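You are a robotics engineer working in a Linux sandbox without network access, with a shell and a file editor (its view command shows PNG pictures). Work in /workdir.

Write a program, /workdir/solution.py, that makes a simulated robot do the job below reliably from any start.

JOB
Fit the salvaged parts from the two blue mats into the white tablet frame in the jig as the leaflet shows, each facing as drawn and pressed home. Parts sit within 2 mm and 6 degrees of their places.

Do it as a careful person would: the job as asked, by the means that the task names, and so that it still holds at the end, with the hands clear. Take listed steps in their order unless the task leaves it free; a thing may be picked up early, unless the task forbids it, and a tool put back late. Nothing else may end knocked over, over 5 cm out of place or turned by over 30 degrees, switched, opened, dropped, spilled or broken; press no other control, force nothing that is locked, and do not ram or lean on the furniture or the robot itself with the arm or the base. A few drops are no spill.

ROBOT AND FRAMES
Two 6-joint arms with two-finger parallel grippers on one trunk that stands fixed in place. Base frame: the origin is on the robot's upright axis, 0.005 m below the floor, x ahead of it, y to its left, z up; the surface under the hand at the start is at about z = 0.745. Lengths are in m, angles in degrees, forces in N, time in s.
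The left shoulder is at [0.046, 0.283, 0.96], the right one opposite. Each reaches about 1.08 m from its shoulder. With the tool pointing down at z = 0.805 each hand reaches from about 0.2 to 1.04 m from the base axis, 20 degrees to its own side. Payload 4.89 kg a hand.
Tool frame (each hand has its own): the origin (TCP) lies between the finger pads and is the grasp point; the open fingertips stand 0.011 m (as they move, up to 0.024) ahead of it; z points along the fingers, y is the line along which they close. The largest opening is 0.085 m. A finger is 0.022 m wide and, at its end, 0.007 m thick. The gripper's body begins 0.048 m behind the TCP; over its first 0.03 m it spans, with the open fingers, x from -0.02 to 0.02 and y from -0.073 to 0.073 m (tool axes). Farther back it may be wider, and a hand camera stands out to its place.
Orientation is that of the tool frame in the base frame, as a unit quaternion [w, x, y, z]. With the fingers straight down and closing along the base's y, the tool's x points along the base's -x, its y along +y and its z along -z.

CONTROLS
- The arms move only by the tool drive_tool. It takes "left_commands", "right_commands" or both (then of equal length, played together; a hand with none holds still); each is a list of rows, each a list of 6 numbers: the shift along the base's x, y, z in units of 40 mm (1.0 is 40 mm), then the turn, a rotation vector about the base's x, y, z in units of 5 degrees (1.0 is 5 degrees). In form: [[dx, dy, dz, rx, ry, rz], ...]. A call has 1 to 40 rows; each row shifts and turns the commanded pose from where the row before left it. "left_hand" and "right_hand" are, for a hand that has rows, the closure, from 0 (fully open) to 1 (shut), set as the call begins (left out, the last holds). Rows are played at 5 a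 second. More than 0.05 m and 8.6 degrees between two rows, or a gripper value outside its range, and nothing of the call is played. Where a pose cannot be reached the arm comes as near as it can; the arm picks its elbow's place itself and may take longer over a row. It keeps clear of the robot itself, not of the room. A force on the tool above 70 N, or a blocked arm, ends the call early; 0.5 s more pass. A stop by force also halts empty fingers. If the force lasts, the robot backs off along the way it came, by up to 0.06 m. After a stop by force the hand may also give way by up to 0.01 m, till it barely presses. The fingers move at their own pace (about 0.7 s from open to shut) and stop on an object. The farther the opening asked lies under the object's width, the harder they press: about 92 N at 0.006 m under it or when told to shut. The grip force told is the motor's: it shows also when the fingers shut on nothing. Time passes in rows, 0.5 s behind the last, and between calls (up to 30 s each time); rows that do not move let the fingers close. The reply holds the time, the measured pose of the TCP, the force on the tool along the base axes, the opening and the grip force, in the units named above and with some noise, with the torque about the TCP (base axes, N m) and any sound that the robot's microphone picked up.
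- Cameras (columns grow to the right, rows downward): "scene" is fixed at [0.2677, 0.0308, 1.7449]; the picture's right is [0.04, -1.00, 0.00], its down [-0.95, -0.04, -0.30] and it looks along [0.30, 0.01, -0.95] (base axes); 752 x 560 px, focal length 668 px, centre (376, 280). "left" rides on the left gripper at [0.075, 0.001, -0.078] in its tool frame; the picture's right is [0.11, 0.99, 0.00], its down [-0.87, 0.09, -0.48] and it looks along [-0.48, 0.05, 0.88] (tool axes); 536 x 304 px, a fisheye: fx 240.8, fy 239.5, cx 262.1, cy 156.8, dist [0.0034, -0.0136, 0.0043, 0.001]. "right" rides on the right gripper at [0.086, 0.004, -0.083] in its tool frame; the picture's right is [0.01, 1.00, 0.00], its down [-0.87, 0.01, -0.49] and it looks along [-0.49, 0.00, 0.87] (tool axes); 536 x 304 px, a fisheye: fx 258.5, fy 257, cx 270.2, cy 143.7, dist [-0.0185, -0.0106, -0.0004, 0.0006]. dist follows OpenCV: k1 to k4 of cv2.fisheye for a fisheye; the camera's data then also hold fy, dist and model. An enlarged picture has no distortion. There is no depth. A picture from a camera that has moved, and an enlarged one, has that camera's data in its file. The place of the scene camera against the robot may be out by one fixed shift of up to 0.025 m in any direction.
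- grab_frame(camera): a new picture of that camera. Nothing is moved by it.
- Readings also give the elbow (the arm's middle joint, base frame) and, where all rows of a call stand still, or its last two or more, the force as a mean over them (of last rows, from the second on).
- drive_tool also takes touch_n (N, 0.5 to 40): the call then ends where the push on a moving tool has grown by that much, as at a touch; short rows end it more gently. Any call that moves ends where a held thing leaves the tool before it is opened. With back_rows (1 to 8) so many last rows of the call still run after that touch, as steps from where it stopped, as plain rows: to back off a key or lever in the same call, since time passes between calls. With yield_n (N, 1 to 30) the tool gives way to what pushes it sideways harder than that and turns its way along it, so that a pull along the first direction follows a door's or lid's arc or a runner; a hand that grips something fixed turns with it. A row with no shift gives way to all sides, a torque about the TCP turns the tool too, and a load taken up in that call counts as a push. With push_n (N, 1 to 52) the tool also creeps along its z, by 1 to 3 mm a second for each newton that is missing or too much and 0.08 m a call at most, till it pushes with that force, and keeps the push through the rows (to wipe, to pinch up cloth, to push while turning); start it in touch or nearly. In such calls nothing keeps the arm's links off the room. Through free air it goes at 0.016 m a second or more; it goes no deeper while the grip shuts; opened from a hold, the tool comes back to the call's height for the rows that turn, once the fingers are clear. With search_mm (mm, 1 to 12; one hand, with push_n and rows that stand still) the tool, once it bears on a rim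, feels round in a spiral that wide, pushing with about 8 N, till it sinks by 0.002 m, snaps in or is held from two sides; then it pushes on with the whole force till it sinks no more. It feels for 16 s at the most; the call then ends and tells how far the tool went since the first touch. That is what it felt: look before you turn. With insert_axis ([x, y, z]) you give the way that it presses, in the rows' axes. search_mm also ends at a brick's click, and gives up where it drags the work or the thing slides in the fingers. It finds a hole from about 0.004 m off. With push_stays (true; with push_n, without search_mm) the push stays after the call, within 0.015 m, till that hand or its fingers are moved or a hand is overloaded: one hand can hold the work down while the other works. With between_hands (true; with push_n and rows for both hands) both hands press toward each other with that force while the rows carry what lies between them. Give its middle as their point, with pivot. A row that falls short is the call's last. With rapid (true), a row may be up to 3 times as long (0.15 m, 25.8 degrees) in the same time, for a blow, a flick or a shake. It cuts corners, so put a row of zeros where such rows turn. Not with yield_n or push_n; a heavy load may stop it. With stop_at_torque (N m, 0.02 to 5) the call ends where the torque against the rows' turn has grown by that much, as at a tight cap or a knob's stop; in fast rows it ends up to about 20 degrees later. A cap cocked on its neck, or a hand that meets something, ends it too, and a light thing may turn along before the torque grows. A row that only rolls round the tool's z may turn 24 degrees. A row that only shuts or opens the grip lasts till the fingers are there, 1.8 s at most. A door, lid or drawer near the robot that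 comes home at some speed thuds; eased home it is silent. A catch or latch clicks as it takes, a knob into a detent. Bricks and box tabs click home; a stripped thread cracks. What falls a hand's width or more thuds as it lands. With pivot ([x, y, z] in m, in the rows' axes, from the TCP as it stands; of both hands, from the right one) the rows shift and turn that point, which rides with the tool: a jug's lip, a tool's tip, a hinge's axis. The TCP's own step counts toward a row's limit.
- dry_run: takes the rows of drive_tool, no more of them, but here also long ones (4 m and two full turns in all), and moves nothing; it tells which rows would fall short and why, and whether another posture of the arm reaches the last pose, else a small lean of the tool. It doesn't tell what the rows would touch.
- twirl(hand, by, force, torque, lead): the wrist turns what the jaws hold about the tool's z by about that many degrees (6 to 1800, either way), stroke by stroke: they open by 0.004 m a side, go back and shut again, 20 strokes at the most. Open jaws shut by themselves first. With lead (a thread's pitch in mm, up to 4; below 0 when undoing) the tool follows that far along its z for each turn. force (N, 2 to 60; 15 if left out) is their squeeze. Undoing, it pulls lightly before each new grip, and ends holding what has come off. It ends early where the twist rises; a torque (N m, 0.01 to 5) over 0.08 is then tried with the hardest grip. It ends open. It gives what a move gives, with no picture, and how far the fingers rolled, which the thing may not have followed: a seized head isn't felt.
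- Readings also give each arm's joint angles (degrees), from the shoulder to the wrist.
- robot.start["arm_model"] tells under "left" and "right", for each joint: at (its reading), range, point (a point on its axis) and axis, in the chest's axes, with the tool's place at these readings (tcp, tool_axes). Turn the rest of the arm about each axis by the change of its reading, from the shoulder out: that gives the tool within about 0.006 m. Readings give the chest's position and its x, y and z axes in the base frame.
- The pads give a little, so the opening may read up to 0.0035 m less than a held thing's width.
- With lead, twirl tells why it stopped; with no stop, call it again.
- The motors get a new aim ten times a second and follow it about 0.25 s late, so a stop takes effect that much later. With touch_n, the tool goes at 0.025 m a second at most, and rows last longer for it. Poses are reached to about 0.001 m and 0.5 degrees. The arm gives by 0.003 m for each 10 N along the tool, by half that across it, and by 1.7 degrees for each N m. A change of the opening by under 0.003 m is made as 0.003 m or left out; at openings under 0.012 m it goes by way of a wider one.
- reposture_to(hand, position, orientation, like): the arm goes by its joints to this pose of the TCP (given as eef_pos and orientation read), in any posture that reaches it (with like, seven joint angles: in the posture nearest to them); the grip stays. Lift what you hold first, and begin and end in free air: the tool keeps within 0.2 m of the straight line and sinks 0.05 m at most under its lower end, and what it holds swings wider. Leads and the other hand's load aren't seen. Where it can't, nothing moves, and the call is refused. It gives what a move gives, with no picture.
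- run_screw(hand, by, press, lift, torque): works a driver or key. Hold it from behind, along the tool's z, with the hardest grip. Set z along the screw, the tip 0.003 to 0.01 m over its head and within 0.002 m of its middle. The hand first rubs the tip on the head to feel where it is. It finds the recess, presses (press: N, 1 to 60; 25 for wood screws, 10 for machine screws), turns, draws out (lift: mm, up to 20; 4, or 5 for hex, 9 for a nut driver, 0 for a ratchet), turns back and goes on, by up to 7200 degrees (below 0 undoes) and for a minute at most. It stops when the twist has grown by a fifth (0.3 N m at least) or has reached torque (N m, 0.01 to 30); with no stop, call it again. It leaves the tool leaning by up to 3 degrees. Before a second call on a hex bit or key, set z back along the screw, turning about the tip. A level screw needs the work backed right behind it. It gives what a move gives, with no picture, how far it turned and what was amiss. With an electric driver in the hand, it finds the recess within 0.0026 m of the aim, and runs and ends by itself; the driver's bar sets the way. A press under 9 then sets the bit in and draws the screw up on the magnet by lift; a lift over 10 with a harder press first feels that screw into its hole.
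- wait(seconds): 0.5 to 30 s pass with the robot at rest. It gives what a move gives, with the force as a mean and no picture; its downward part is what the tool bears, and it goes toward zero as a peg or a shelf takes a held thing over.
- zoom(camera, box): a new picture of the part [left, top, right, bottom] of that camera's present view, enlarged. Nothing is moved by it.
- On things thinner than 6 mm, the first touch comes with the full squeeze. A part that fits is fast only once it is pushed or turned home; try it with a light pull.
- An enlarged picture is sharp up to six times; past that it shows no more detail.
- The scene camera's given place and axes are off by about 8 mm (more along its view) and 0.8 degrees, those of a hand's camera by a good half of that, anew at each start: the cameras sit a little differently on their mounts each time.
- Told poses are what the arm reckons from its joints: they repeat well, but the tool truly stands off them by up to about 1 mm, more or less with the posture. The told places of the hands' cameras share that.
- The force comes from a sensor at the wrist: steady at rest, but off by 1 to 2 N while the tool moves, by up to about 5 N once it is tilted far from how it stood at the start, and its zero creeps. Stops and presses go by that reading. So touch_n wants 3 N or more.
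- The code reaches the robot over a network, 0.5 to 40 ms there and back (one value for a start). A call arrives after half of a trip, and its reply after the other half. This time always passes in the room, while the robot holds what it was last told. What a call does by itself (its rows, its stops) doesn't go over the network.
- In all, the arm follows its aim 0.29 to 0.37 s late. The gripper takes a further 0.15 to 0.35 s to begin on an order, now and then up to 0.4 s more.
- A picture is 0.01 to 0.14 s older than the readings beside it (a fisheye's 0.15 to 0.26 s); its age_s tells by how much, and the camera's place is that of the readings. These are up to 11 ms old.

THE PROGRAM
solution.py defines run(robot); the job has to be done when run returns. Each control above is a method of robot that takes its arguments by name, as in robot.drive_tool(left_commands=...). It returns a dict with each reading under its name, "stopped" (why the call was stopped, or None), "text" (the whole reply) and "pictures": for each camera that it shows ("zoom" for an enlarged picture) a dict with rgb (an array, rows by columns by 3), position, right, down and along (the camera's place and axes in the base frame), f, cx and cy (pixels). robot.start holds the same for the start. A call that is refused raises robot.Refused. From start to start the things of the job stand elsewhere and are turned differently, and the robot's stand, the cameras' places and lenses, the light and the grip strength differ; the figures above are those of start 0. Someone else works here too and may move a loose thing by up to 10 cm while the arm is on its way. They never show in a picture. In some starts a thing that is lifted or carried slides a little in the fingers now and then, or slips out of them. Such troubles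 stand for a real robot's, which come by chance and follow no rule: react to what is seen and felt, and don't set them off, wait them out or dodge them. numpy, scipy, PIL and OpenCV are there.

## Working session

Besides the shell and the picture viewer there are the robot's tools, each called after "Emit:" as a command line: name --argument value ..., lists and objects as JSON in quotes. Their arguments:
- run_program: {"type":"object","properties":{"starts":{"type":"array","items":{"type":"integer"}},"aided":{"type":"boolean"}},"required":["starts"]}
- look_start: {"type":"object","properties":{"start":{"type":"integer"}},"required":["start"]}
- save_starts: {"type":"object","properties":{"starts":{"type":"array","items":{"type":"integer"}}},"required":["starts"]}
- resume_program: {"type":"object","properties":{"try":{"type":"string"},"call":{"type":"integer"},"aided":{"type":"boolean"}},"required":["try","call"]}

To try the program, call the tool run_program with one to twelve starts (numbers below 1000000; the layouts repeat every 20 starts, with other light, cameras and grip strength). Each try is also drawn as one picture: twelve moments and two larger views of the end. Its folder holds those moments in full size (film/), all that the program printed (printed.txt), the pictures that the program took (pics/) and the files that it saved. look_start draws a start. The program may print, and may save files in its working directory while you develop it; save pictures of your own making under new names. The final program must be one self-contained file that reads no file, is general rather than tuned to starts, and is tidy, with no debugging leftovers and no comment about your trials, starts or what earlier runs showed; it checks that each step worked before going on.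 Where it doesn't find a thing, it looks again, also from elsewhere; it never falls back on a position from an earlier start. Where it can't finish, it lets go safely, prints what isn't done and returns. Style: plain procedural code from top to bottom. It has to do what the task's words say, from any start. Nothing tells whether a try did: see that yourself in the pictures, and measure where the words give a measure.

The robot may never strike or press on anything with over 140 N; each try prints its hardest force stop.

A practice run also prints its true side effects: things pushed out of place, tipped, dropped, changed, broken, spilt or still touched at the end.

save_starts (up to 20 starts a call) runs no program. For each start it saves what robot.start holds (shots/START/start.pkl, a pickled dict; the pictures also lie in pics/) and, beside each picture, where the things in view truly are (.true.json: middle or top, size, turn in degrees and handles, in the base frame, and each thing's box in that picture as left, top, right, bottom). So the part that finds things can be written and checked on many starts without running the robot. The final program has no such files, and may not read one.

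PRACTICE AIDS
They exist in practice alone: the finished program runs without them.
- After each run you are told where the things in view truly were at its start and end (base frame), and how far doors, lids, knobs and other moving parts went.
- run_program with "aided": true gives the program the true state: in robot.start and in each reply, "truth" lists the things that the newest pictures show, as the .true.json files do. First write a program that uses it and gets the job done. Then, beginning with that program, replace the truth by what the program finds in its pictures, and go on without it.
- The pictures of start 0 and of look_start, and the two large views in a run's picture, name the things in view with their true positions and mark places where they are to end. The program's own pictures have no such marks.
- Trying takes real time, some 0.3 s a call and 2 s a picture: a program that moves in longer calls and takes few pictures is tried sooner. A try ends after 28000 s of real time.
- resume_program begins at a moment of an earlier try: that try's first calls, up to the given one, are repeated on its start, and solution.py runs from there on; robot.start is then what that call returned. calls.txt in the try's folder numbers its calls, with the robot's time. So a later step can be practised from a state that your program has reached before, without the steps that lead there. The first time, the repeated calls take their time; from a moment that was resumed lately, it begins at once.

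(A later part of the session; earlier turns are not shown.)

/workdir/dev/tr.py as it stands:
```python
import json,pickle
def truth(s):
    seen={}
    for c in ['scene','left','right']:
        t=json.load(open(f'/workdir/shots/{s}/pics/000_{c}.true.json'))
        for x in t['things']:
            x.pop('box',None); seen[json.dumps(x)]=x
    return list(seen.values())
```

```bash
cd /workdir/dev; cat s2_vision.py
```

```text
# ---------------------------------------------------------------- geometry

inverse = np.linalg.inv
length = np.linalg.norm


def pose_of(position=(0, 0, 0), yaw=0, pitch=0, roll=0):
    pose = np.eye(4)
    pose[:3, :3] = Rotation.from_euler("ZYX", [yaw, pitch, roll], degrees=True).as_matrix()
    pose[:3, 3] = position
    return pose


def nudged(pose, change):
    """The pose shifted and turned in its own axes by (x, y, z, yaw, pitch, roll)."""
    return pose @ pose_of(change[:3], *change[3:6])


def angles_of(pose):
    return Rotation.from_matrix(pose[:3, :3]).as_euler("ZYX", degrees=True)


def turn_between(pose, other):
    return Rotation.from_matrix(other[:3, :3] @ pose[:3, :3].T).as_rotvec(degrees=True)


def carry(pose, points):
    return np.asarray(points, float) @ pose[:3, :3].T + pose[:3, 3]


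def wrapped(angle, period=360):
    return (angle + period / 2) % period - period / 2


def tip_reach(opening):
    """How far the fingertips stand ahead of the TCP: they swing on links."""
    return np.sqrt(57.15 ** 2 - (opening / 2 - 6) ** 2) - 33.15


def outside_by(patch, points):
    """Signed distance of the points from a patch's border."""
    x, y, width, depth, radius = patch[:5]
    gap = np.abs(points[..., :2] - (x, y)) - (width / 2 - radius, depth / 2 - radius)
    return length(np.maximum(gap, 0), axis=-1) + np.minimum(gap.max(axis=-1), 0) - radius


def patch_at(shapes, points):
    """Index of the patch that shows at each point, -1 for none."""
    index = np.full(len(points), -1)
    for i, shape in enumerate(shapes):
        index[outside_by(shape, points) < 0] = i
    return index


def border_of(shape, spacing):
    """Points on a patch's border, and the outward normals there."""
    x, y, width, depth, radius, height = shape
    if np.isclose(2 * radius, width):
        turn = np.linspace(0, 2 * np.pi, int(np.pi * width / spacing) + 4, endpoint=False)
        normals = np.c_[np.cos(turn), np.sin(turn), 0 * turn]
        return (x, y, height) + radius * normals, normals
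    points, normals = [], []
    for nx, ny in ((1, 0), (-1, 0), (0, 1), (0, -1)):
        half = max((depth if nx else width) / 2 - max(radius, 0.5), 0)
        count = int(2 * half / spacing) + 1
        for along in ((np.arange(count) + 0.5) / count * 2 - 1) * half:
            points.append((x + nx * width / 2 + ny * along, y + ny * depth / 2 + nx * along, height))
            normals.append((nx, ny, 0))
    return np.array(points), np.array(normals, float)


def build_model(name, scale):
    """A drawing as edge points (with normal, colour step and drop) and as coloured spots."""
    shapes = np.array([patch[:6] for patch in DRAWINGS[name]], float) * scale
    colours = np.array([patch[6] for patch in DRAWINGS[name]], float)
    size = 2 * (np.abs(shapes[:, :2]) + shapes[:, 2:4] / 2).max(axis=0)
    spacing = np.clip(size.max() / 70, 0.4, 1.5)
    edges = []
    for i, shape in enumerate(shapes):
        points, normals = border_of(shape, spacing)
        inner, outer = patch_at(shapes, points - 0.1 * normals), patch_at(shapes, points + 0.3 * normals)
        drop = shape[5] - np.where(outer < 0, 0, shapes[outer, 5])
        step = np.where(outer[:, None] < 0, 0, colours[i] - colours[outer])
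        keep = (inner == i) & (outer < i) & (drop >= 0) & np.where(outer < 0, drop > 0, step.any(axis=1))
        step /= np.maximum(length(step, axis=1, keepdims=True), 1)
        edges.append(np.c_[points, normals, step, drop][keep])
    edges = np.vstack(edges)
    spots = np.array(list(itertools.product(np.linspace(-0.46, 0.46, 24), repeat=2))) * size
    owner = patch_at(shapes, spots)
    spots, owner = np.c_[spots, shapes[owner, 5]][owner >= 0], owner[owner >= 0]
    corners = np.array([(-1, -1, 0), (1, -1, 0), (1, 1, 0), (-1, 1, 0)]) * np.r_[size / 2, 0]
    return SimpleNamespace(name=name, size=size, height=shapes[:, 5].max(), corners=corners, spacing=spacing,
                           points=edges[:, :3], normals=edges[:, 3:6], steps=edges[:, 6:9], drops=edges[:, 9],
                           spots=spots, colours=colours[owner])


def covers(model, pose, points, margin):
    """Which of the points lie within the margin of a thing's outline, seen from above."""
    return outside_by((0, 0, *model.size, 0), carry(inverse(pose), points)) < margin


# ---------------------------------------------------------------- seeing

def to_pixels(lens, camera, points):
    local = carry(inverse(camera), points)
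    flat = local[..., :2] / np.maximum(local[..., 2:], 1e-3)
    if lens.get("model") == "fisheye":
        radius = np.maximum(length(flat, axis=-1, keepdims=True), 1e-9)
        angle = np.arctan(radius)
        flat = flat / radius * angle * np.polyval([*lens["dist"][::-1], 1], angle ** 2)
    return flat * (lens["f"], lens.get("fy", lens["f"])) + (lens["cx"] - 0.5, lens["cy"] - 0.5)


def colours_at(view, points):
    """The picture's colours at a two-dimensional array of points."""
    pixels = to_pixels(view.lens, view.camera, points).astype(np.float32)
    return cv2.remap(view.image, pixels, None, cv2.INTER_LINEAR, borderMode=cv2.BORDER_REPLICATE)


def pixel_size(view, point):
    return length(point - view.camera[:3, 3]) / view.lens["f"]


def in_sight(view, points):
    """Which points are in the picture and not behind one of the view's blocking boxes."""
    pixels = to_pixels(view.lens, view.camera, points)
    seen = ((pixels > 3) & (pixels < np.array(view.image.shape[1::-1]) - 4)).all(axis=-1)
    for pose, low, high in view.blockers:
        eye = carry(inverse(pose), view.camera[:3, 3])
        ray = carry(inverse(pose), points) - eye + 1e-9
        a, b = (np.array(low) - eye) / ray, (np.array(high) - eye) / ray
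        enter, leave = np.minimum(a, b).max(axis=-1), np.maximum(a, b).min(axis=-1)
        seen &= (enter > leave) | (enter > 1) | (leave < 0)
    return seen


def gripper_boxes(tool, opening):
    """The fingers and the body as boxes in the hand's upright axes."""
    tip, inner = -tip_reach(opening), opening / 2
    boxes = [(tool, (-22, -inner - 45, tip + 40), (22, -inner + 2, 120)),
             (tool, (-22, inner - 2, tip + 40), (22, inner + 45, 120)), (tool, (-38, -45, 45), (38, 45, 150))]
    for side in (-1, 1):
        boxes.append((tool, (-11.5, side * (inner + 0.3), tip), (11.5, side * (inner + 9), tip + 42)))
        boxes.append((tool, (-9, side * (inner + 7), tip + 1), (9, side * (inner + 20), tip + 42)))
    return boxes


def without(view, things):
    """The view with what lies behind these (model, pose) pairs counted as hidden."""
    boxes = [(pose, (*(-model.size / 2 - 1.5), -2), (*(model.size / 2 + 1.5), model.height + 0.5))
             for model, pose in things]
    return SimpleNamespace(**{**vars(view), "blockers": view.blockers + boxes})


def clean_edges(view, model, pose):
    """Indices of the edge points in sight that have no side face showing next to them."""
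    to_eye = carry(inverse(pose), view.camera[:3, 3]) - model.points
    face = model.drops * (to_eye * model.normals).sum(axis=1) / to_eye[:, 2]
    return np.flatnonzero(in_sight(view, carry(pose, model.points)) & ((face < 0.25) | (face > 1.2)))


def measure_edges(view, model, pose, span):
    """Seek each edge within the span: the indices found, where they are, and how many were sought."""
    index = clean_edges(view, model, pose)
    if not len(index):
        return index, np.zeros((0, 3)), 0
    points, normals, steps = model.points[index], model.normals[index], model.steps[index]
    pixel = pixel_size(view, pose[:3, 3])
    count = max(int(2 * span / pixel), 4)
    offsets = np.arange(-count, count + 1) * pixel / 2
    lines = points[:, None] + offsets[:, None] * normals[:, None]
    sideways = np.cross(normals, (0, 0, model.spacing))[:, None]
    profile = np.mean([colours_at(view, carry(pose, lines + k * sideways)) for k in np.linspace(-0.5, 0.5, 5)], axis=0)
    slope = cv2.Sobel(cv2.GaussianBlur(profile, (7, 1), 1.2), -1, 1, 0, ksize=1)
    slope /= profile.mean(axis=(1, 2), keepdims=True) + 30
    strength = np.where(steps.any(axis=1)[:, None], -(slope * steps[:, None]).sum(axis=2), length(slope, axis=2))
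    before, middle, after = strength[:, :-2], strength[:, 1:-1], strength[:, 2:]
    peaks = np.where((middle > before) & (middle >= after) & (middle > 0.025), middle, 0)
    best = (peaks * np.exp(-(offsets[1:-1] / offsets[-1]) ** 2)).argmax(axis=1)
    at = np.arange(len(index)), best
    bend = np.minimum(before[at] - 2 * middle[at] + after[at], -1e-9)
    offset = offsets[best + 1] + pixel / 4 * (before[at] - after[at]) / bend
    found = peaks[at] > 0
    return index[found], carry(pose, points + offset[:, None] * normals)[found], len(index)


def edge_errors(model, pose, eye, index, seen, scale=1.0):
    """How far the lines of sight through the seen points pass from the model's edges."""
    back = inverse(pose)
    eye = carry(back, eye)
    rays, points = carry(back, seen) - eye, model.points[index] * scale
    hits = eye + rays * ((points[:, 2] - eye[2]) / rays[:, 2])[:, None]
    return ((hits - points) * model.normals[index]).sum(axis=1)


def softened(errors, width):
    """Errors for a least-squares fit in which those beyond the width hardly count."""
    return np.sign(errors) * np.sqrt(np.log1p((errors / width) ** 2))


def fit_pose(views, model, guess, freedom, spans=(1.5, 0.8, 0.5)):
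    """Fit the model's edges to the views. Freedom tells how far each of the six values may be out.

    Returns the pose and the share of the edges that were seen where it has them.
    """
    freedom, change, share = np.array(freedom, float), np.zeros(6), 0.0
    for span in spans:
        found = [(view.camera[:3, 3], *measure_edges(view, model, nudged(guess, change * freedom), span))
                 for view in views]
        if sum(len(index) for _, index, _, _ in found) < 12:
            return guess, 0.0

        def errors(change):
            pose = nudged(guess, change * freedom)
            return np.concatenate([edge_errors(model, pose, eye, index, seen) for eye, index, seen, _ in found])

        change = least_squares(lambda c: np.r_[0.4 * softened(errors(c), span / 4), c], change,
                               x_scale="jac", ftol=1e-4).x
        near = max(0.25, 0.7 * max(pixel_size(view, guess[:3, 3]) for view in views))
        share = np.sum(np.abs(errors(change)) < near) / sum(sought for *_, sought in found)
    return nudged(guess, change * freedom), share


def colour_error(view, model, pose):
    """How unlike the drawing's colours those at this pose are; brightness counts little."""
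    spots = carry(pose, model.spots)
    seen = in_sight(view, spots)
    if seen.mean() < 0.3:
        return np.inf
    ratio = np.log((colours_at(view, spots[None, seen])[0] + 25) / (model.colours[seen] + 25))
    light = ratio.mean(axis=1)
    tint = length(ratio - light[:, None], axis=1).mean()
    return tint + 0.3 * np.abs(light - np.median(light)).mean() + 0.5 * max(abs(np.median(light)) - 0.35, 0)


def ground_grid(centre, radius, cell):
    """A level square of points round the centre; rows run along y, columns along x."""
    steps = np.arange(-int(radius / cell), int(radius / cell) + 1) * cell
    x, y = np.meshgrid(steps, steps)
    return np.dstack([x, y, 0 * x]) + centre


def edge_features(view, grid, cell):
    """For each cell the direction of the brightness step, and the line of any colour step."""
    shrink = cell / pixel_size(view, grid.mean(axis=(0, 1)))
    smooth = SimpleNamespace(**{**vars(view), "image": cv2.GaussianBlur(view.image, (0, 0), 0.4 * shrink)})
    image = np.log(colours_at(smooth, grid) + 30)
    gx, gy = cv2.Sobel(image, -1, 1, 0) / 8, cv2.Sobel(image, -1, 0, 1) / 8
    power = (gx ** 2 + gy ** 2).mean(axis=2)
    power = (power + cv2.GaussianBlur(power, (0, 0), 1.5)) / 2 + 0.025 ** 2
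    features = np.dstack([gx.mean(axis=2) / np.sqrt(power), gy.mean(axis=2) / np.sqrt(power),
                          (gx ** 2 - gy ** 2).mean(axis=2) / power, (2 * gx * gy).mean(axis=2) / power])
    return (features * in_sight(view, grid)[..., None]).astype(np.float32)


def candidates(view, model, guess, radius, turn=180, count=4):
    """The level poses within the radius and turn of the guess whose edges match best."""
    centre, eye = guess[:3, 3], view.camera[:3, 3]
    reach = length(model.size) / 2
    cell = max(np.clip(reach / 45, 0.35, 2.5), 0.8 * pixel_size(view, centre), radius / 200)
    half = int((reach + model.height) / cell) + 2
    grid = ground_grid(centre, radius + (half + 1) * cell, cell)
    features = edge_features(view, grid, cell)
    yaws = angles_of(guess)[0] + np.linspace(-turn, turn, 2 * int(np.radians(turn) * reach / cell / 2.5) + 3)
    sign = np.where(np.abs(model.steps.sum(axis=1)) > 1.5, -np.sign(model.steps.sum(axis=1)), 0)
    best, best_yaw = -np.inf, 0
    for yaw in yaws:
        pose = pose_of(centre, yaw)
        rays = carry(pose, model.points) - eye
        cells = (eye + rays * ((centre[2] - eye[2]) / rays[:, 2:]) - centre) / cell + half
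        column, row = np.clip(np.rint(cells[:, :2]).astype(int), 0, 2 * half).T
        nx, ny, _ = pose[:3, :3] @ model.normals.T
        template = np.zeros((2 * half + 1, 2 * half + 1, 4), np.float32)
        np.add.at(template, (row, column),
                  np.c_[sign * nx, sign * ny, (sign == 0) * (nx ** 2 - ny ** 2), (sign == 0) * 2 * nx * ny])
        score = cv2.matchTemplate(features, template, cv2.TM_CCORR) / len(sign)
        best_yaw, best = np.where(score > best, yaw, best_yaw), np.maximum(score, best)
    places, poses = grid[half:-half, half:-half], []
    for _ in range(count):
        at = np.unravel_index(best.argmax(), best.shape)
        if best[at] > 0.15:
            poses.append(pose_of(places[at], best_yaw[at]))
        best[length(places - places[at], axis=2) < max(0.3 * model.size.min(), 2)] = 0
    return poses


def recognise(view, model, guess, radius, turn=180):
    """How well (up to 1) and where the thing shows best within the radius and turn of the guess."""
    best = 0.0, guess
    for pose in candidates(view, model, guess, radius, turn):
        pose, share = fit_pose([view], model, pose, (3, 3, 1, 5, 1, 1))
        quality = share - 0.5 * colour_error(view, model, pose)
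        if quality > best[0]:
            best = quality, pose
    return best
```

```bash
cd /workdir/dev; cat s3_robot.py s4_survey.py
```

```text
# ---------------------------------------------------------------- the hands

UPRIGHT = np.diag([-1.0, 1.0, -1.0, 1.0])
STILL = [0.0] * 6
WIDEST = 85.1
TABLE = 745


def read(hand, what):
    return np.array(hand.reply[hand.name + "_" + what])


def opening_of(hand):
    return 1000 * float(read(hand, "gripper_width"))


def hand_pose(hand):
    """The TCP's pose in upright axes: z away from the fingertips, y along the closing, the camera at -x."""
    pose = pose_of(1000 * read(hand, "eef_pos"))
    pose[:3, :3] = Rotation.from_quat(np.roll(read(hand, "orientation"), -1)).as_matrix()
    return pose @ UPRIGHT


def told_camera(picture):
    pose = pose_of(1000 * np.array(picture["position"]))
    pose[:3, :3] = Rotation.from_matrix(np.c_[picture["right"], picture["down"], picture["along"]]).as_matrix()
    return pose


def new_hand(robot, name):
    fisheye = robot.start["pictures"][name]
    axis = 1000 * np.array(robot.start["arm_model"][name]["point"][0][:2])
    hand = SimpleNamespace(robot=robot, name=name, reply=robot.start, fisheye=fisheye, axis=axis, fix=np.eye(4),
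                           gain=130 / np.median(fisheye["rgb"]), frame=None)
    hand.mount = inverse(hand_pose(hand)) @ told_camera(fisheye)
    return hand


def wrist_turn(hand, pose):
    """The direction of the arm at this pose, and how far the hand is turned from it."""
    x, y = pose[:2, 3] - hand.axis
    bearing = np.degrees(np.arctan2(y, x) + np.sign(hand.axis[1]) * np.arcsin(min(133 / np.hypot(x, y), 1)))
    return bearing, wrapped(angles_of(pose)[0] - bearing)


def row(shift=(0, 0, 0), turn=(0, 0, 0)):
    return [float(value) for value in (*np.divide(shift, 40), *np.divide(turn, 5))]


def drive(hand, rows, opening=None, **options):
    if opening is not None:
        options[hand.name + "_hand"] = float(np.clip(1 - opening / WIDEST, 0, 1))
    hand.reply = hand.robot.drive_tool(**{hand.name + "_commands": rows}, **options)
    return hand.reply


def move(hand, goal, opening=None, stride=40):
    """Go straight to the pose, in the motors' whole steps, turning the way round that the wrist allows."""
    start = hand_pose(hand)
    end = pose_of(start[:3, 3] + np.rint((goal - start)[:3, 3]))
    end[:3, :3] = Rotation.from_rotvec(np.rint(2 * turn_between(start, goal)) / 2, degrees=True).as_matrix() @ start[:3, :3]
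    a, b = (np.r_[pose[:3, 3], sum(wrist_turn(hand, pose)), angles_of(pose)[1:]] for pose in (start, end))
    count = int(max(length((b - a)[:3]) / stride, length((b - a)[3:]) / 8)) + 1
    way = [pose_of(values[:3], *values[3:]) for values in np.linspace(a, b, count + 1)]
    rows = [row((q - p)[:3, 3], turn_between(p, q)) for p, q in zip(way, way[1:])] + [STILL] * 2
    for first in range(0, len(rows), 40):
        if drive(hand, rows[first:first + 40], opening)["stopped"]:
            raise RuntimeError("the %s arm was stopped: %s" % (hand.name, hand.reply["stopped"]))


def lower(hand, depth, force=4):
    """Go down slowly by that much at most; tells whether something was touched."""
    return bool(drive(hand, [row((0, 0, -1))] * int(np.ceil(depth)), touch_n=force)["stopped"])


def rise(hand, height, opening=None):
    count = int(height / 25) + 1
    drive(hand, [row((0, 0, height / count))] * count, opening)


def point_camera(hand, point, distance, yaw=0, tilt=None, opening=None):
    """Set the hand's camera that far from the point, looking at it; from straight above if no tilt is given."""
    if tilt is None:
        tilt = np.degrees(np.arctan2(hand.mount[0, 2], -hand.mount[2, 2]))
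    goal = pose_of(point, yaw, tilt)
    goal[:3, 3] -= goal[:3, :3] @ carry(hand.mount, (0, 0, distance))
    move(hand, goal, opening)


def park(hand):
    move(hand, pose_of((400, 1.2 * hand.axis[1], TABLE + 200)))


def stitched(pictures):
    """One lens and image from enlarged pictures that were all taken from one place."""
    f = np.median([p["f"] for p in pictures])
    frames = np.array([(np.array([(0, 0), p["rgb"].shape[1::-1]]) - (p["cx"], p["cy"])) * f / p["f"] for p in pictures])
    low, high = frames[:, 0].min(axis=0), frames[:, 1].max(axis=0)
    image = np.zeros((*np.rint(high - low).astype(int)[::-1], 3), np.uint8)
    for picture, (x, y) in zip(pictures, frames[:, 0] - low):
        k = f / picture["f"]
        cv2.warpAffine(picture["rgb"], np.array([(k, 0, x + (k - 1) / 2), (0, k, y + (k - 1) / 2)]),
                       image.shape[1::-1], image, borderMode=cv2.BORDER_TRANSPARENT)
    return {**pictures[0], "rgb": image, "f": f, "fy": f, "cx": -low[0], "cy": -low[1]}


def look(hand, points=None, tile=300):
    """A view from the hand's camera: all of it, or round the points, enlarged in tiles of at most so many pixels."""
    tool = hand_pose(hand)
    if points is None:
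        picture = hand.robot.grab_frame(camera=hand.name)["pictures"][hand.name]
    else:
        pixels = to_pixels(hand.fisheye, tool @ hand.mount @ hand.fix, points)
        size = np.array(hand.fisheye["rgb"].shape[1::-1])
        low = np.clip(pixels.min(axis=0), 0, size - 40)
        high = np.clip(pixels.max(axis=0), low + 40, size)
        counts = np.ceil((high - low) / tile).astype(int)
        overlap = 16
        step = (high - low - overlap) / counts
        boxes = [np.r_[low + step * at, low + step * at + step + overlap] for at in np.ndindex(*counts)]
        picture = stitched([hand.robot.zoom(camera=hand.name, box=np.rint(box).astype(int).tolist())["pictures"]["zoom"]
                            for box in boxes])
    image = cv2.GaussianBlur((picture["rgb"] * hand.gain).astype(np.float32), (0, 0), 0.6)
    return SimpleNamespace(lens=picture, camera=told_camera(picture) @ hand.fix, image=image,
                           blockers=gripper_boxes(tool, opening_of(hand)))


def around(model, pose, margin):
    """The corners of a thing's outline, widened by the margin."""
    return carry(pose, model.corners + margin * np.sign(model.corners))


# ---------------------------------------------------------------- finding the frame and the parts

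def spot_frame(hand):
    """Look over the table from high up till the frame shows; returns its rough pose and scale."""
    for x, y in ((600, 0), (560, 200), (560, -200), (430, 0)):
        guess = pose_of((x, y, TABLE + 12))
        point_camera(hand, guess[:3, 3], 450, 0, 12, WIDEST)
        view = look(hand)
        for scale in (1.0, 0.94, 1.06, 0.88, 1.12):
            model = build_model("frame", scale)
            for pose in candidates(view, model, guess, 300, count=1):
                nearer = look(hand, around(model, pose, 30))
                pose, share = fit_pose([nearer], model, pose, (9, 9, 30, 5, 0.3, 0.3), (6, 4, 2, 1.5))
                if share > 0.6:
                    eye = nearer.camera[:3, 3]
                    stretch = (guess[2, 3] - eye[2]) / (pose[2, 3] - eye[2])
                    return pose_of(eye + stretch * (pose[:3, 3] - eye), angles_of(pose)[0]), scale * stretch
    raise RuntimeError("the frame is not to be seen")


def sight_frame(view, model, guess, radius, turn):
    """The frame's pose in this view, or None."""
    for height in (0, -8, 8, -16, 16):
        for pose in candidates(view, model, nudged(guess, (0, 0, height)), radius, turn, count=1):
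            pose, share = fit_pose([view], model, pose, (9, 9, 15, 3, 2, 2), (5, 3, 2, 1.2))
            if share > 0.6:
                return pose
    return None


def calibrate(hand, frame, scale):
    """From six views of the frame and a touch, find how the hand's camera sits, the frame's pose and its scale."""
    model, sightings, whites = build_model("frame", scale), [], []
    for aside, distance, yaw, tilt in ((0, 320, 0, 0), (0, 220, -85, 0), (80, 220, 0, 0), (0, 220, 85, 0),
                                       (-80, 220, 0, 0), (0, 170, 0, 20)):
        point_camera(hand, frame[:3, 3] + (0, aside, 0), distance, yaw, tilt, WIDEST)
        view = look(hand, around(model, frame, 15), 600)
        pose = sight_frame(view, model, frame, 30, 4)
        if pose is not None:
            index, seen, _ = measure_edges(view, model, pose, 1.0)
            sightings.append((told_camera(view.lens), index, carry(inverse(view.camera), seen)))
            white = carry(pose, model.spots[(model.colours == WHITE).all(axis=1)])
            whites.append(np.median(colours_at(view, white[None, in_sight(view, white)])[0], axis=0))
    if len(sightings) < 5:
        raise RuntimeError("the %s camera does not see the frame well" % hand.name)

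    def errors(values, touches):
        pose, cameras = nudged(frame, values[6:12]), [nudged(told, values[:6]) for told, _, _ in sightings]
        return np.concatenate([edge_errors(model, pose, camera[:3, 3], index, carry(camera, seen), 1 + values[12])
                               for camera, (_, index, seen) in zip(cameras, sightings)]
                              + [np.full(300, carry(inverse(pose), tip)[2]) for tip in touches])

    values = least_squares(errors, np.zeros(13), x_scale="jac", loss="soft_l1", f_scale=0.3, args=([],)).x
    move(hand, pose_of(nudged(frame, values[6:12])[:3, 3] + (0, 0, tip_reach(0) + 14)), 0)
    if not lower(hand, 28):
        raise RuntimeError("the %s hand does not feel the frame" % hand.name)
    tip = carry(hand_pose(hand), (0, 0, -tip_reach(0)))
    note("touch", carry(inverse(nudged(frame, values[6:12])), tip), hand.reply["text"][-300:].replace("\n", " / "))  #DEV
    rise(hand, 60)
    values = least_squares(errors, values, x_scale="jac", loss="soft_l1", f_scale=0.3, args=([tip],)).x
    hand.fix, hand.frame = nudged(np.eye(4), values[:6]), nudged(frame, values[6:12])
    hand.gain = hand.gain / np.median(whites, axis=0) * WHITE
    note("calibrate", hand.name, len(sightings), values[:6], 1000 * scale * (1 + values[12]), np.median(np.abs(errors(values, []))), hand.frame)  #DEV
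    return scale * (1 + values[12])


def find_mats(hand):
    """The corners of the two blue mats."""
    centre, cell = hand.frame[:3, 3] - (0, 0, 10), 3
    grid = ground_grid(centre, 650, cell)
    mask = np.zeros(grid.shape[:2], bool)
    for aside in (0, 150, -150):
        point_camera(hand, centre + (-20, aside, 0), 480, 0, 12, WIDEST)
        view = look(hand)
        red, green, blue = colours_at(view, grid).transpose(2, 0, 1)
        mask |= (blue > 1.3 * red) & (blue > green) & (blue > 40) & in_sight(view, grid)
        solid = cv2.morphologyEx(mask.astype(np.uint8), cv2.MORPH_OPEN, np.ones((3, 3), np.uint8))
        boxes = [cv2.minAreaRect(outline) for outline in cv2.findContours(solid, cv2.RETR_EXTERNAL, cv2.CHAIN_APPROX_SIMPLE)[0]
                 if cv2.contourArea(outline) * cell ** 2 > 20000]
        mats = [grid[0, 0] + np.c_[cell * cv2.boxPoints(box), np.zeros(4)] for box in boxes]
        if len(mats) >= 2:
            return sorted(mats, key=lambda mat: length(mat.mean(axis=0) - centre))[:2]
    raise RuntimeError("the two blue mats are not to be seen")


def survey_mat(hand, mat, tilt=12):
    middle = pose_of(np.r_[mat[:, :2].mean(axis=0), hand.frame[2, 3] - 3])
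    point_camera(hand, middle[:3, 3], 380, 0, tilt, WIDEST)
    return look(hand, mat, 130), middle


def spot_parts(parts, surveys):
    """Give each part the place where it shows best; the richly marked ones choose first."""
    taken = []
    for part in sorted(parts, key=lambda part: (len(DRAWINGS[part.name]) == 1, -part.model.size.prod())):
        quality, pose = max((recognise(without(view, taken), part.model, middle, 150) for view, middle in surveys),
                            key=lambda found: found[0])
        note("spot", part.name, quality, pose)  #DEV
        if quality > 0.45:
            part.pose = pose
            taken.append((part.model, pose))
```

```bash
cd /workdir/dev; cat x2.py; cat devtail.py; cat off.py
```

```text
STEPS = [
    ("charging board", (82, -57, 0), 0, 360, 0.0), ("main board", (-13, -57, 0), 0, 360, 0.3),
    ("square shield can", (-13, -57, 2.8), 0, 90, 0.0), ("long shield can", (-51, -57, 2.8), 0, 180, 0.0),
    ("flex link", (54, -57, 2.8), 0, 180, 0.0),
    ("headphone jack", (-103, -61, 0), 0, 360, 2.2), ("side key", (-121, 44.6, 0), 90, 180, 2.2),
    ("camera module", (-99, 66, 0), 0, 90, 2.5), ("aerial block", (-93, 30, 0), 90, 180, 0.8),
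    ("buzzer motor", (104, 38, 0), 0, 90, 2.0), ("narrow board", (96, 68, 0), 90, 360, 0.0),
    ("speaker", (-102, -16, 0), 0, 180, 2.2), ("speaker", (104, -8, 0), 0, 180, 2.2),
    ("battery", (-41, 20, 0), 90, 360, 0.8), ("battery", (41, 20, 0), 90, 360, 0.8)]

def truth_of(hand, part):
    out = []
    for t in (hand.robot.grab_frame(camera=hand.name).get("truth") or []):
        if "centre" in t and length(np.array(t["centre"]) * 1000 - part.pose[:3, 3]) < 12: out.append((t["name"], t["centre"], t.get("yaw"), t.get("tilt")))
    return out

def choose(hands, part):
    options = []
    for hand in hands:
        for flip in (0, 180):
            for same in range(0, 360, part.period):
                pose = nudged(part.pose, (0, 0, 0, same))
                ends = [nudged(p, (0, 0, 0, part.turn + flip)) for p in (pose, hand.frame @ part.seat)]
                reach = max(length(e[:2, 3] - hand.axis) for e in ends)
                cost = reach / 100 + sum(1000 * (abs(wrist_turn(hand, e)[1]) > 168) for e in ends) + 2 * max(0, -ends[0][0, 0]) + max(0, -ends[1][0, 0]) * (4 if part.seat[1, 3] > 40 else 1)
                options.append((cost, hand, pose, part.turn + flip))
    return min(options, key=lambda o: o[0])[1:]

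def lattice_step(hand, model, pose, goal):
    """The whole-step move that brings the held part most nearly over the goal."""
    tcp, best = hand_pose(hand)[:3, 3], (np.inf,)
    now, wanted = carry(pose, model.corners) - tcp, carry(goal, model.corners) - tcp
    ideal = Rotation.from_matrix(goal[:3, :3] @ pose[:3, :3].T).as_rotvec(degrees=True)
    for steps in itertools.product(range(-3, 4), range(-3, 4), range(-1, 2)):
        turn = (np.rint(2 * ideal) + steps) / 2
        gaps = wanted - Rotation.from_rotvec(turn, degrees=True).apply(now)
        shift = np.rint(gaps.mean(axis=0)) * (1, 1, 0)
        cost = length((gaps - shift)[:, :2], axis=1).max() + 0.3 * np.ptp(gaps[:, 2])
        if cost < best[0]:
            best = cost, shift, turn
    return best[1:]

def fit_part(hands, part, parts, frame_model):
    hand, part.pose, turn = choose(hands, part)
    for other in hands:
        if other is not hand and hand_pose(other)[2, 3] < TABLE + 190: park(other)
    model = part.model
    width = model.size[1 if turn % 180 == 0 else 0]
    if part.name == "flex link": width *= 0.75
    yaw = angles_of(part.pose)[0] + turn
    note("=====", part.name, hand.name, turn, yaw)
    point_camera(hand, part.pose[:3, 3], 175, yaw, 18, min(width + 14, WIDEST))
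    first = look(hand, around(model, part.pose, 15))
    q, part.pose = recognise(first, model, part.pose, 10, 15)
    lift = part.tips + tip_reach(width)
    move(hand, pose_of(part.pose[:3, 3] + (0, 0, lift + 15), angles_of(part.pose)[0] + turn))
    second = look(hand, around(model, part.pose, 15))
    part.pose, share = fit_pose([first, second], model, part.pose, (3, 3, 5, 5, 1, 1), (3, 1.5, 0.8, 0.5))
    note("seen", q, share, part.pose)
    keep("pick " + part.name, views=[first, second], pose=part.pose, scale=part.scale)
    for deeper in (0, 1, 2):
        move(hand, pose_of(part.pose[:3, 3] + (0, 0, lift - deeper), angles_of(part.pose)[0] + turn), stride=8)
        drive(hand, [STILL], width - 3)
        held = inverse(hand_pose(hand)) @ part.pose
        note("grip", opening_of(hand), width, read(hand, "grasp_force"), "tips over foot", -held[2, 3] - tip_reach(width), held)
        if read(hand, "grasp_force") > 8: break
        drive(hand, [STILL], width + 10)
    drive(hand, [row((0, 0, 3))] * 2 + [row((0, 0, 12))] * 2)
    held[1, 3] = 0
    seat = hand.frame @ part.seat
    move(hand, nudged(seat, (0, 0, 28)) @ inverse(held))
    move(hand, nudged(seat, (0, 0, 6)) @ inverse(held), stride=12)
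    for attempt in range(4):
        pose = hand_pose(hand) @ held
        wide = without(look(hand, around(frame_model, hand.frame, 0), 600), [(model, pose)] + [(p.model, p.pose) for p in parts if p.done])
        frame, fshare = fit_pose([wide], frame_model, hand.frame, (2, 2, 2, 1, 1, 1), (2, 1.2, 0.8))
        near = look(hand, around(model, pose, 12), 600)
        pose2, share = fit_pose([near], model, pose, (2, 2, 0.3, 3, 2, 2))
        seat = frame @ part.seat
        gaps = carry(inverse(seat) @ pose2, model.corners) - model.corners
        note("hover", fshare, inverse(hand.frame @ part.seat) @ seat, share, inverse(pose) @ pose2, "rel", inverse(seat) @ pose2)
        keep("hover " + part.name, views=[wide, near], pose=pose2, frame=frame, scale=part.scale, tool=hand_pose(hand))
        if np.abs(gaps[:, :2]).max() < 0.25: break
        shift, rot = lattice_step(hand, model, pose2, seat)
        note("step", shift, rot)
        if not (shift.any() or rot.any()): break
        drive(hand, [row(shift, rot), STILL, STILL])
    held = inverse(hand_pose(hand)) @ pose2
    lower(hand, 10, 5)
    note("landed", inverse(seat) @ hand_pose(hand) @ held)
    near = look(hand, around(model, seat, 12), 600)
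    pose2, share = fit_pose([near], model, hand_pose(hand) @ held, (2, 2, 0.3, 3, 2, 2))
    note("landed seen", share, inverse(seat) @ pose2)
    drive(hand, [STILL], width + 3)
    rise(hand, 18)
    drive(hand, [STILL], 0)
    after = look(hand, around(model, seat, 12), 600)
    part.pose, share = fit_pose([after], model, seat, (2, 2, 2, 3, 5, 5))
    note("released", share, inverse(seat) @ part.pose, truth_of(hand, part))
    move(hand, nudged(seat, (0, 0, tip_reach(0) + model.height + 5, turn)), stride=8)
    lower(hand, 10)
    note("top", (inverse(seat) @ hand_pose(hand))[2, 3] - tip_reach(0), model.height)
    for force in (8, 16, 30, 50):
        drive(hand, [STILL] * 6, push_n=force)
        note("press", force, (inverse(seat) @ hand_pose(hand))[2, 3] - tip_reach(0))
        if "click" in hand.reply["text"]: break
    rise(hand, 40)
    drive(hand, [STILL] * 2)
    last = look(hand, around(model, seat, 12), 600)
    part.pose, share = fit_pose([last], model, seat, (2, 2, 2, 3, 5, 5))
    note("pressed", share, inverse(seat) @ part.pose, truth_of(hand, part))
    keep("end " + part.name, views=[near, after, last], pose=part.pose, seat=seat, scale=part.scale)
    part.done = True
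    rise(hand, 40)

def run(robot):
    left, right = hands = [new_hand(robot, n) for n in ("left", "right")]
    park(right)
    frame, scale = spot_frame(left)
    scale = calibrate(left, frame, scale)
    mats = sorted(find_mats(left), key=lambda m: -m[:, 1].mean())
    surveys = [survey_mat(left, mats[0])]
    park(left)
    scale = (scale + calibrate(right, left.frame, scale)) / 2
    surveys.append(survey_mat(right, mats[1]))
    parts = [SimpleNamespace(name=name, model=build_model(name, scale), seat=pose_of(np.multiply(seat, scale)), turn=turn, period=period, tips=tips, pose=None, done=False, scale=scale)
             for name, seat, turn, period, tips in STEPS]
    spot_parts(parts, surveys)
    for part in parts:
        try: fit_part(hands, part, parts, build_model("frame", scale))
        except RuntimeError as e:
            note("ERR", e); break
    for hand in hands: park(hand)


# ---- dev only
import pickle, time, traceback
np.set_printoptions(precision=2, suppress=True, linewidth=220)
_D = SimpleNamespace(log=None, n=0, t=0.0, k=0)
def _f(a):
    if isinstance(a, np.ndarray) and a.shape == (4, 4):
        return "<%.2f %.2f %.2f | %.2f %.2f %.2f>" % (*a[:3, 3], *angles_of(a))
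    if isinstance(a, (float, np.floating)):
        return "%.3f" % a
    if isinstance(a, (list, tuple)):
        return "[" + " ".join(_f(x) for x in a) + "]"
    return str(a)
def note(*a):
    s = "%d %.0f " % (_D.n, _D.t) + " ".join(_f(x) for x in a)
    if _D.log is None: print(s)
    else: _D.log.write(s + "\n"); _D.log.flush()
def keep(tag, **k):
    if _D.log is None: return
    def slim(v):
        if isinstance(v, SimpleNamespace) and hasattr(v, "image"):
            return SimpleNamespace(lens={**v.lens, "rgb": cv2.imencode(".png", v.lens["rgb"])[1]}, camera=v.camera, blockers=v.blockers,
                                   gain=v.image.mean(axis=(0, 1)) / v.lens["rgb"].mean(axis=(0, 1)))
        if isinstance(v, list): return [slim(x) for x in v]
        return v
    pickle.dump({a: slim(v) for a, v in k.items()}, open("k%04d_%s.pkl" % (_D.n, tag.replace(" ", "_")), "wb"))
class _R:
    def __init__(s, r): s.r = r; s.start = r.start; s.Refused = r.Refused
    def __getattr__(s, name):
        def call(**k):
            _D.n += 1
            r = getattr(s.r, name)(**k)
            _D.t = r.get("time", _D.t)
            if name in ("drive_tool", "wait"):
                o = {a: v for a, v in k.items() if "commands" not in a}
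                for h in ("left", "right"):
                    if h + "_commands" in k:
                        extra = [l for l in r["text"].split("\n") if l and not l.startswith(("left_", "right_", "time", "chest", "left joints", "right joints"))]
                        note("   .", h[0], len(k[h + "_commands"]), {a: round(v, 2) if isinstance(v, float) else v for a, v in o.items()} or "", np.array(r[h + "_eef_pos"]) * 1000, np.array(r[h + "_force"]),
                             "w %.1f g %.0f" % (r[h + "_gripper_width"] * 1000, r[h + "_grasp_force"]), " / ".join(extra)[:400])
            return r
        return call
_run = run
def run(robot):
    _D.log = open("log.txt", "w"); t = time.time()
    try: _run(_R(robot))
    except Exception: note(traceback.format_exc()); print(traceback.format_exc()[-600:])
    note("real", time.time() - t, "cpu", time.process_time())
import os,glob,pickle,time,sys
exec(open('/workdir/dev/s1_models.py').read()+open('/workdir/dev/s2_vision.py').read()+open('/workdir/dev/s3_robot.py').read()+''.join(open(f).read() for f in sorted(glob.glob('/workdir/dev/s[4-9]_*.py')))+'\ndef run(r):pass\n'+open('/workdir/dev/devtail.py').read())
from viz import mont
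from tr import truth
NM=['battery','battery','speaker','speaker','main board','charging board','long shield can','square shield can','flex link','headphone jack','aerial block','camera module','buzzer motor','narrow board','side key']
def fat(v):
    if isinstance(v,SimpleNamespace) and hasattr(v,'gain') and hasattr(v,'lens'):
        v.lens['rgb']=cv2.imdecode(v.lens['rgb'],1);v.image=cv2.GaussianBlur((v.lens['rgb']*v.gain).astype(np.float32),(0,0),0.6)
    if isinstance(v,list): return [fat(x) for x in v]
    return v
def load(f): return SimpleNamespace(**{k:fat(v) for k,v in pickle.load(open(sorted(glob.glob(f))[-1],'rb')).items()})
def ortho(view,pose,hx,hy,res,h=0):
    X,Y=np.meshgrid(np.arange(-hx,hx,res)+res/2,np.arange(hy,-hy,-res)-res/2)
    return colours_at(view,carry(pose,np.dstack([X,Y,X*0+h])))
def overlay(view,things,centre=None,half=30,size=300):
    im=np.clip(view.image,0,255).astype(np.uint8)
    c=things[0][1][:3,3] if centre is None else centre
    p=to_pixels(view.lens,view.camera,c);r=half/pixel_size(view,c);k=size/2/r
    A=np.array([[k,0,size/2-k*p[0]],[0,k,size/2-k*p[1]]])
    im=cv2.warpAffine(im,A,(size,size),flags=cv2.INTER_CUBIC)
    for (m,pose),col in zip(things,[(255,0,0),(0,255,0),(255,255,0),(255,0,255)]*9):
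        for q in to_pixels(view.lens,view.camera,carry(pose,m.points[clean_edges(view,m,pose)][::2]))@A[:,:2].T+A[:,2]:
            if 0<=q[0]<size-1 and 0<=q[1]<size-1: im[int(round(q[1])),int(round(q[0]))]=col
    return im
```

```bash
cd /workdir/dev; cat x3.py; cat tr.py viz.py; ls ../runs ../runs/011_start0 | head -90
```

```text
STEPS = [
    ("charging board", (82, -57, 0), 0, 360, 0.0), ("main board", (-13, -57, 0), 0, 360, 0.3),
    ("square shield can", (-13, -57, 2.8), 0, 90, 0.0), ("long shield can", (-51, -57, 2.8), 0, 180, 0.0),
    ("flex link", (54, -57, 2.8), 0, 180, 0.0),
    ("headphone jack", (-103, -61, 0), 0, 360, 2.2), ("side key", (-121, 44.6, 0), 90, 180, 2.2),
    ("camera module", (-99, 66, 0), 0, 90, 2.5), ("aerial block", (-93, 30, 0), 90, 180, 0.8),
    ("buzzer motor", (104, 38, 0), 0, 90, 2.0), ("narrow board", (96, 68, 0), 90, 360, 0.0),
    ("speaker", (-102, -16, 0), 0, 180, 2.2), ("speaker", (104, -8, 0), 0, 180, 2.2),
    ("battery", (-41, 20, 0), 90, 360, 0.8), ("battery", (41, 20, 0), 90, 360, 0.8)]

def truth_of(hand, part):
    out = []
    for t in (hand.robot.grab_frame(camera=hand.name).get("truth") or []):
        if "centre" in t and length(np.array(t["centre"]) * 1000 - part.pose[:3, 3]) < 12: out.append((t["name"], t["centre"], t.get("yaw"), t.get("tilt")))
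    return out

def choose(hands, part):
    options = []
    for hand in hands:
        for flip in (0, 180):
            for same in range(0, 360, part.period):
                pose = nudged(part.pose, (0, 0, 0, same))
                ends = [nudged(p, (0, 0, 0, part.turn + flip)) for p in (pose, hand.frame @ part.seat)]
                reach = max(length(e[:2, 3] - hand.axis) for e in ends)
                cost = reach / 100 + sum(1000 * (abs(wrist_turn(hand, e)[1]) > 168) for e in ends) + 2 * max(0, -ends[0][0, 0]) + max(0, -ends[1][0, 0]) * (4 if part.seat[1, 3] > 40 else 1)
                options.append((cost, hand, pose, part.turn + flip))
    return min(options, key=lambda o: o[0])[1:]

def lattice_step(hand, model, pose, goal):
    """The whole-step move that brings the held part most nearly over the goal."""
    tcp, best = hand_pose(hand)[:3, 3], (np.inf,)
    now, wanted = carry(pose, model.corners) - tcp, carry(goal, model.corners) - tcp
    ideal = Rotation.from_matrix(goal[:3, :3] @ pose[:3, :3].T).as_rotvec(degrees=True)
    for steps in itertools.product(range(-3, 4), range(-3, 4), range(-1, 2)):
        turn = (np.rint(2 * ideal) + steps) / 2
        gaps = wanted - Rotation.from_rotvec(turn, degrees=True).apply(now)
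        shift = np.rint(gaps.mean(axis=0)) * (1, 1, 0)
        cost = length((gaps - shift)[:, :2], axis=1).max() + 0.3 * np.ptp(gaps[:, 2])
        if cost < best[0]:
            best = cost, shift, turn
    return best[1:]


def fit_part(hands, part, parts, frame_model):
    if part.pose is None or part.seat[0,3]>0 and part.name in ("battery","speaker"): return
    hand = min(hands, key=lambda h: (part.pose[1,3]-h.frame[1,3])*-h.axis[1])
    for other in hands:
        if other is not hand and abs(hand_pose(other)[0, 3]-400) > 5: park(other)
    model = part.model
    turn = {"charging board": 90, "long shield can": 90, "flex link": 90, "aerial block": 0}.get(part.name, part.turn)
    width = model.size[1 if turn % 180 == 0 else 0]
    yaw = wrapped(angles_of(part.pose)[0] + turn, 180)
    views = []
    for y, t, d in ((yaw - 90*np.sign(yaw), 0, 150), (yaw - 170*np.sign(yaw) if abs(yaw) > 50 else yaw + 60*np.sign(yaw), 0, 150), (yaw, 18, 175)):
        point_camera(hand, part.pose[:3, 3], d, y, t, WIDEST)
        views.append(look(hand, around(model, part.pose, 15), 600))
    q, part.pose = recognise(views[-1], model, part.pose, 10, 15)
    yaw += wrapped(angles_of(part.pose)[0] + turn - yaw, 180)
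    move(hand, pose_of(part.pose[:3, 3] + (0, 0, 24 + 15), yaw))
    views.append(look(hand, around(model, part.pose, 15), 600))
    part.pose, share = fit_pose(views[2:], model, part.pose, (3, 3, 5, 5, 2, 2), (3, 1.5, 0.8, 0.5))
    move(hand, pose_of(part.pose[:3, 3] + (0, 0, 24 + 12), yaw), 0)
    drive(hand, [STILL], 0)
    lower(hand, 14)
    top = hand_pose(hand)[2, 3] - tip_reach(0)
    note("=====", part.name, hand.name, share, "top-foot", top - part.pose[2, 3], "model", model.height, "width", width, read(hand, "force"))
    keep("views " + part.name, views=views, pose=part.pose, scale=part.scale, top=top)
    rise(hand, 10)
    drive(hand, [STILL], width + 6)
    for depth in (1, 2, 3, 4):
        z = top - depth
        if z < part.pose[2, 3] - 1.3: break
        move(hand, pose_of([*part.pose[:2, 3], z + tip_reach(width)], yaw), stride=8)
        z0 = hand_pose(hand)[2, 3] - tip_reach(width)
        drive(hand, [STILL], width - 2.5)
        note("grip", "below top %.1f over foot %.1f rose %.1f dw %.1f g %.0f" % (top - z0, z0 - part.pose[2, 3], hand_pose(hand)[2, 3] - tip_reach(width) - z0, opening_of(hand) - width, read(hand, "grasp_force")), read(hand, "force"), bool(hand.reply["stopped"]))
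        if depth == 2: keep("grip " + part.name, views=[look(hand, around(model, part.pose, 15), 600)], pose=part.pose, scale=part.scale)
        drive(hand, [STILL], width + 6)
        rise(hand, 8)
    rise(hand, 40)

def run(robot):
    left, right = hands = [new_hand(robot, n) for n in ("left", "right")]
    park(right)
    frame, scale = spot_frame(left)
    scale = calibrate(left, frame, scale)
    mats = sorted(find_mats(left), key=lambda m: -m[:, 1].mean())
    surveys = [survey_mat(left, mats[0])]
    park(left)
    scale = (scale + calibrate(right, left.frame, scale)) / 2
    surveys.append(survey_mat(right, mats[1]))
    parts = [SimpleNamespace(name=name, model=build_model(name, scale), seat=pose_of(np.multiply(seat, scale)), turn=turn, period=period, tips=tips, pose=None, done=False, scale=scale)
             for name, seat, turn, period, tips in STEPS]
    spot_parts(parts, surveys)
    for part in parts:
        try: fit_part(hands, part, parts, build_model("frame", scale))
        except RuntimeError as e:
            note("ERR", e); break
    for hand in hands: park(hand)
import json,pickle
def truth(s):
    seen={}
    for c in ['scene','left','right']:
        t=json.load(open(f'/workdir/shots/{s}/pics/000_{c}.true.json'))
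        for x in t['things']:
            x.pop('box',None); seen[json.dumps(x)]=x
    return list(seen.values())
import cv2,numpy as np,pickle
def mont(ims,cols,fn='/tmp/v.png',size=None,labels=None):
    out=[]
    for i,im in enumerate(ims):
        im=np.clip(im,0,255).astype(np.uint8)
        if im.ndim==2: im=np.dstack([im]*3)
        if size: 
            k=min(size[0]/im.shape[1],size[1]/im.shape[0]); im=cv2.resize(im,None,fx=k,fy=k,interpolation=cv2.INTER_AREA if k<1 else cv2.INTER_CUBIC)
        im=np.ascontiguousarray(im)
        if labels: cv2.putText(im,str(labels[i]),(2,12),0,0.42,(255,255,0),1)
        out.append(im)
    H=max(i.shape[0] for i in out);W=max(i.shape[1] for i in out)
    rows=(len(out)+cols-1)//cols
    M=np.zeros((rows*H,cols*W,3),np.uint8)
    for i,im in enumerate(out): M[i//cols*H:i//cols*H+im.shape[0],i%cols*W:i%cols*W+im.shape[1]]=im
    cv2.imwrite(fn,M[...,::-1])
../runs:
002_start1
003_start12
004_start0
005_start0
006_start0
007_start0
008_start0
008_start12
009_start0
009_start12
010_start1
010_start14
010_start16
010_start19
010_start2
010_start3
010_start4
010_start5
010_start6
010_start7
011_start0
011_start3
012_start21
012_start25
012_start28
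012_start32

../runs/011_start0:
calls.txt
film
film.png
k0051_pick_charging_board.pkl
k0058_hover_charging_board.pkl
k0075_end_charging_board.pkl
k0081_pick_main_board.pkl
k0088_hover_main_board.pkl
k0091_hover_main_board.pkl
k0108_end_main_board.pkl
k0114_pick_square_shield_can.pkl
k0121_hover_square_shield_can.pkl
k0124_hover_square_shield_can.pkl
k0127_hover_square_shield_can.pkl
k0144_end_square_shield_can.pkl
k0149_pick_long_shield_can.pkl
k0159_hover_long_shield_can.pkl
k0162_hover_long_shield_can.pkl
k0165_hover_long_shield_can.pkl
k0168_hover_long_shield_can.pkl
k0186_end_long_shield_can.pkl
k0191_pick_flex_link.pkl
k0201_hover_flex_link.pkl
k0204_hover_flex_link.pkl
k0207_hover_flex_link.pkl
k0210_hover_flex_link.pkl
k0227_end_flex_link.pkl
k0232_pick_headphone_jack.pkl
k0246_hover_headphone_jack.pkl
k0249_hover_headphone_jack.pkl
k0252_hover_headphone_jack.pkl
k0269_end_headphone_jack.pkl
k0275_pick_side_key.pkl
k0282_hover_side_key.pkl
k0285_hover_side_key.pkl
k0288_hover_side_key.pkl
k0291_hover_side_key.pkl
k0309_end_side_key.pkl
k0315_pick_camera_module.pkl
k0322_hover_camera_module.pkl
k0325_hover_camera_module.pkl
k0342_end_camera_module.pkl
k0347_pick_aerial_block.pkl
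k0354_hover_aerial_block.pkl
k0357_hover_aerial_block.pkl
k0374_end_aerial_block.pkl
k0379_pick_buzzer_motor.pkl
k0393_hover_buzzer_motor.pkl
k0396_hover_buzzer_motor.pkl
k0399_hover_buzzer_motor.pkl
k0402_hover_buzzer_motor.pkl
k0420_end_buzzer_motor.pkl
k0425_pick_narrow_board.pkl
k0439_hover_narrow_board.pkl
k0442_hover_narrow_board.pkl
k0445_hover_narrow_board.pkl
k0448_hover_narrow_board.pkl
k0466_end_narrow_board.pkl
k0472_pick_speaker.pkl
k0479_hover_speaker.pkl
k0482_hover_speaker.pkl
```

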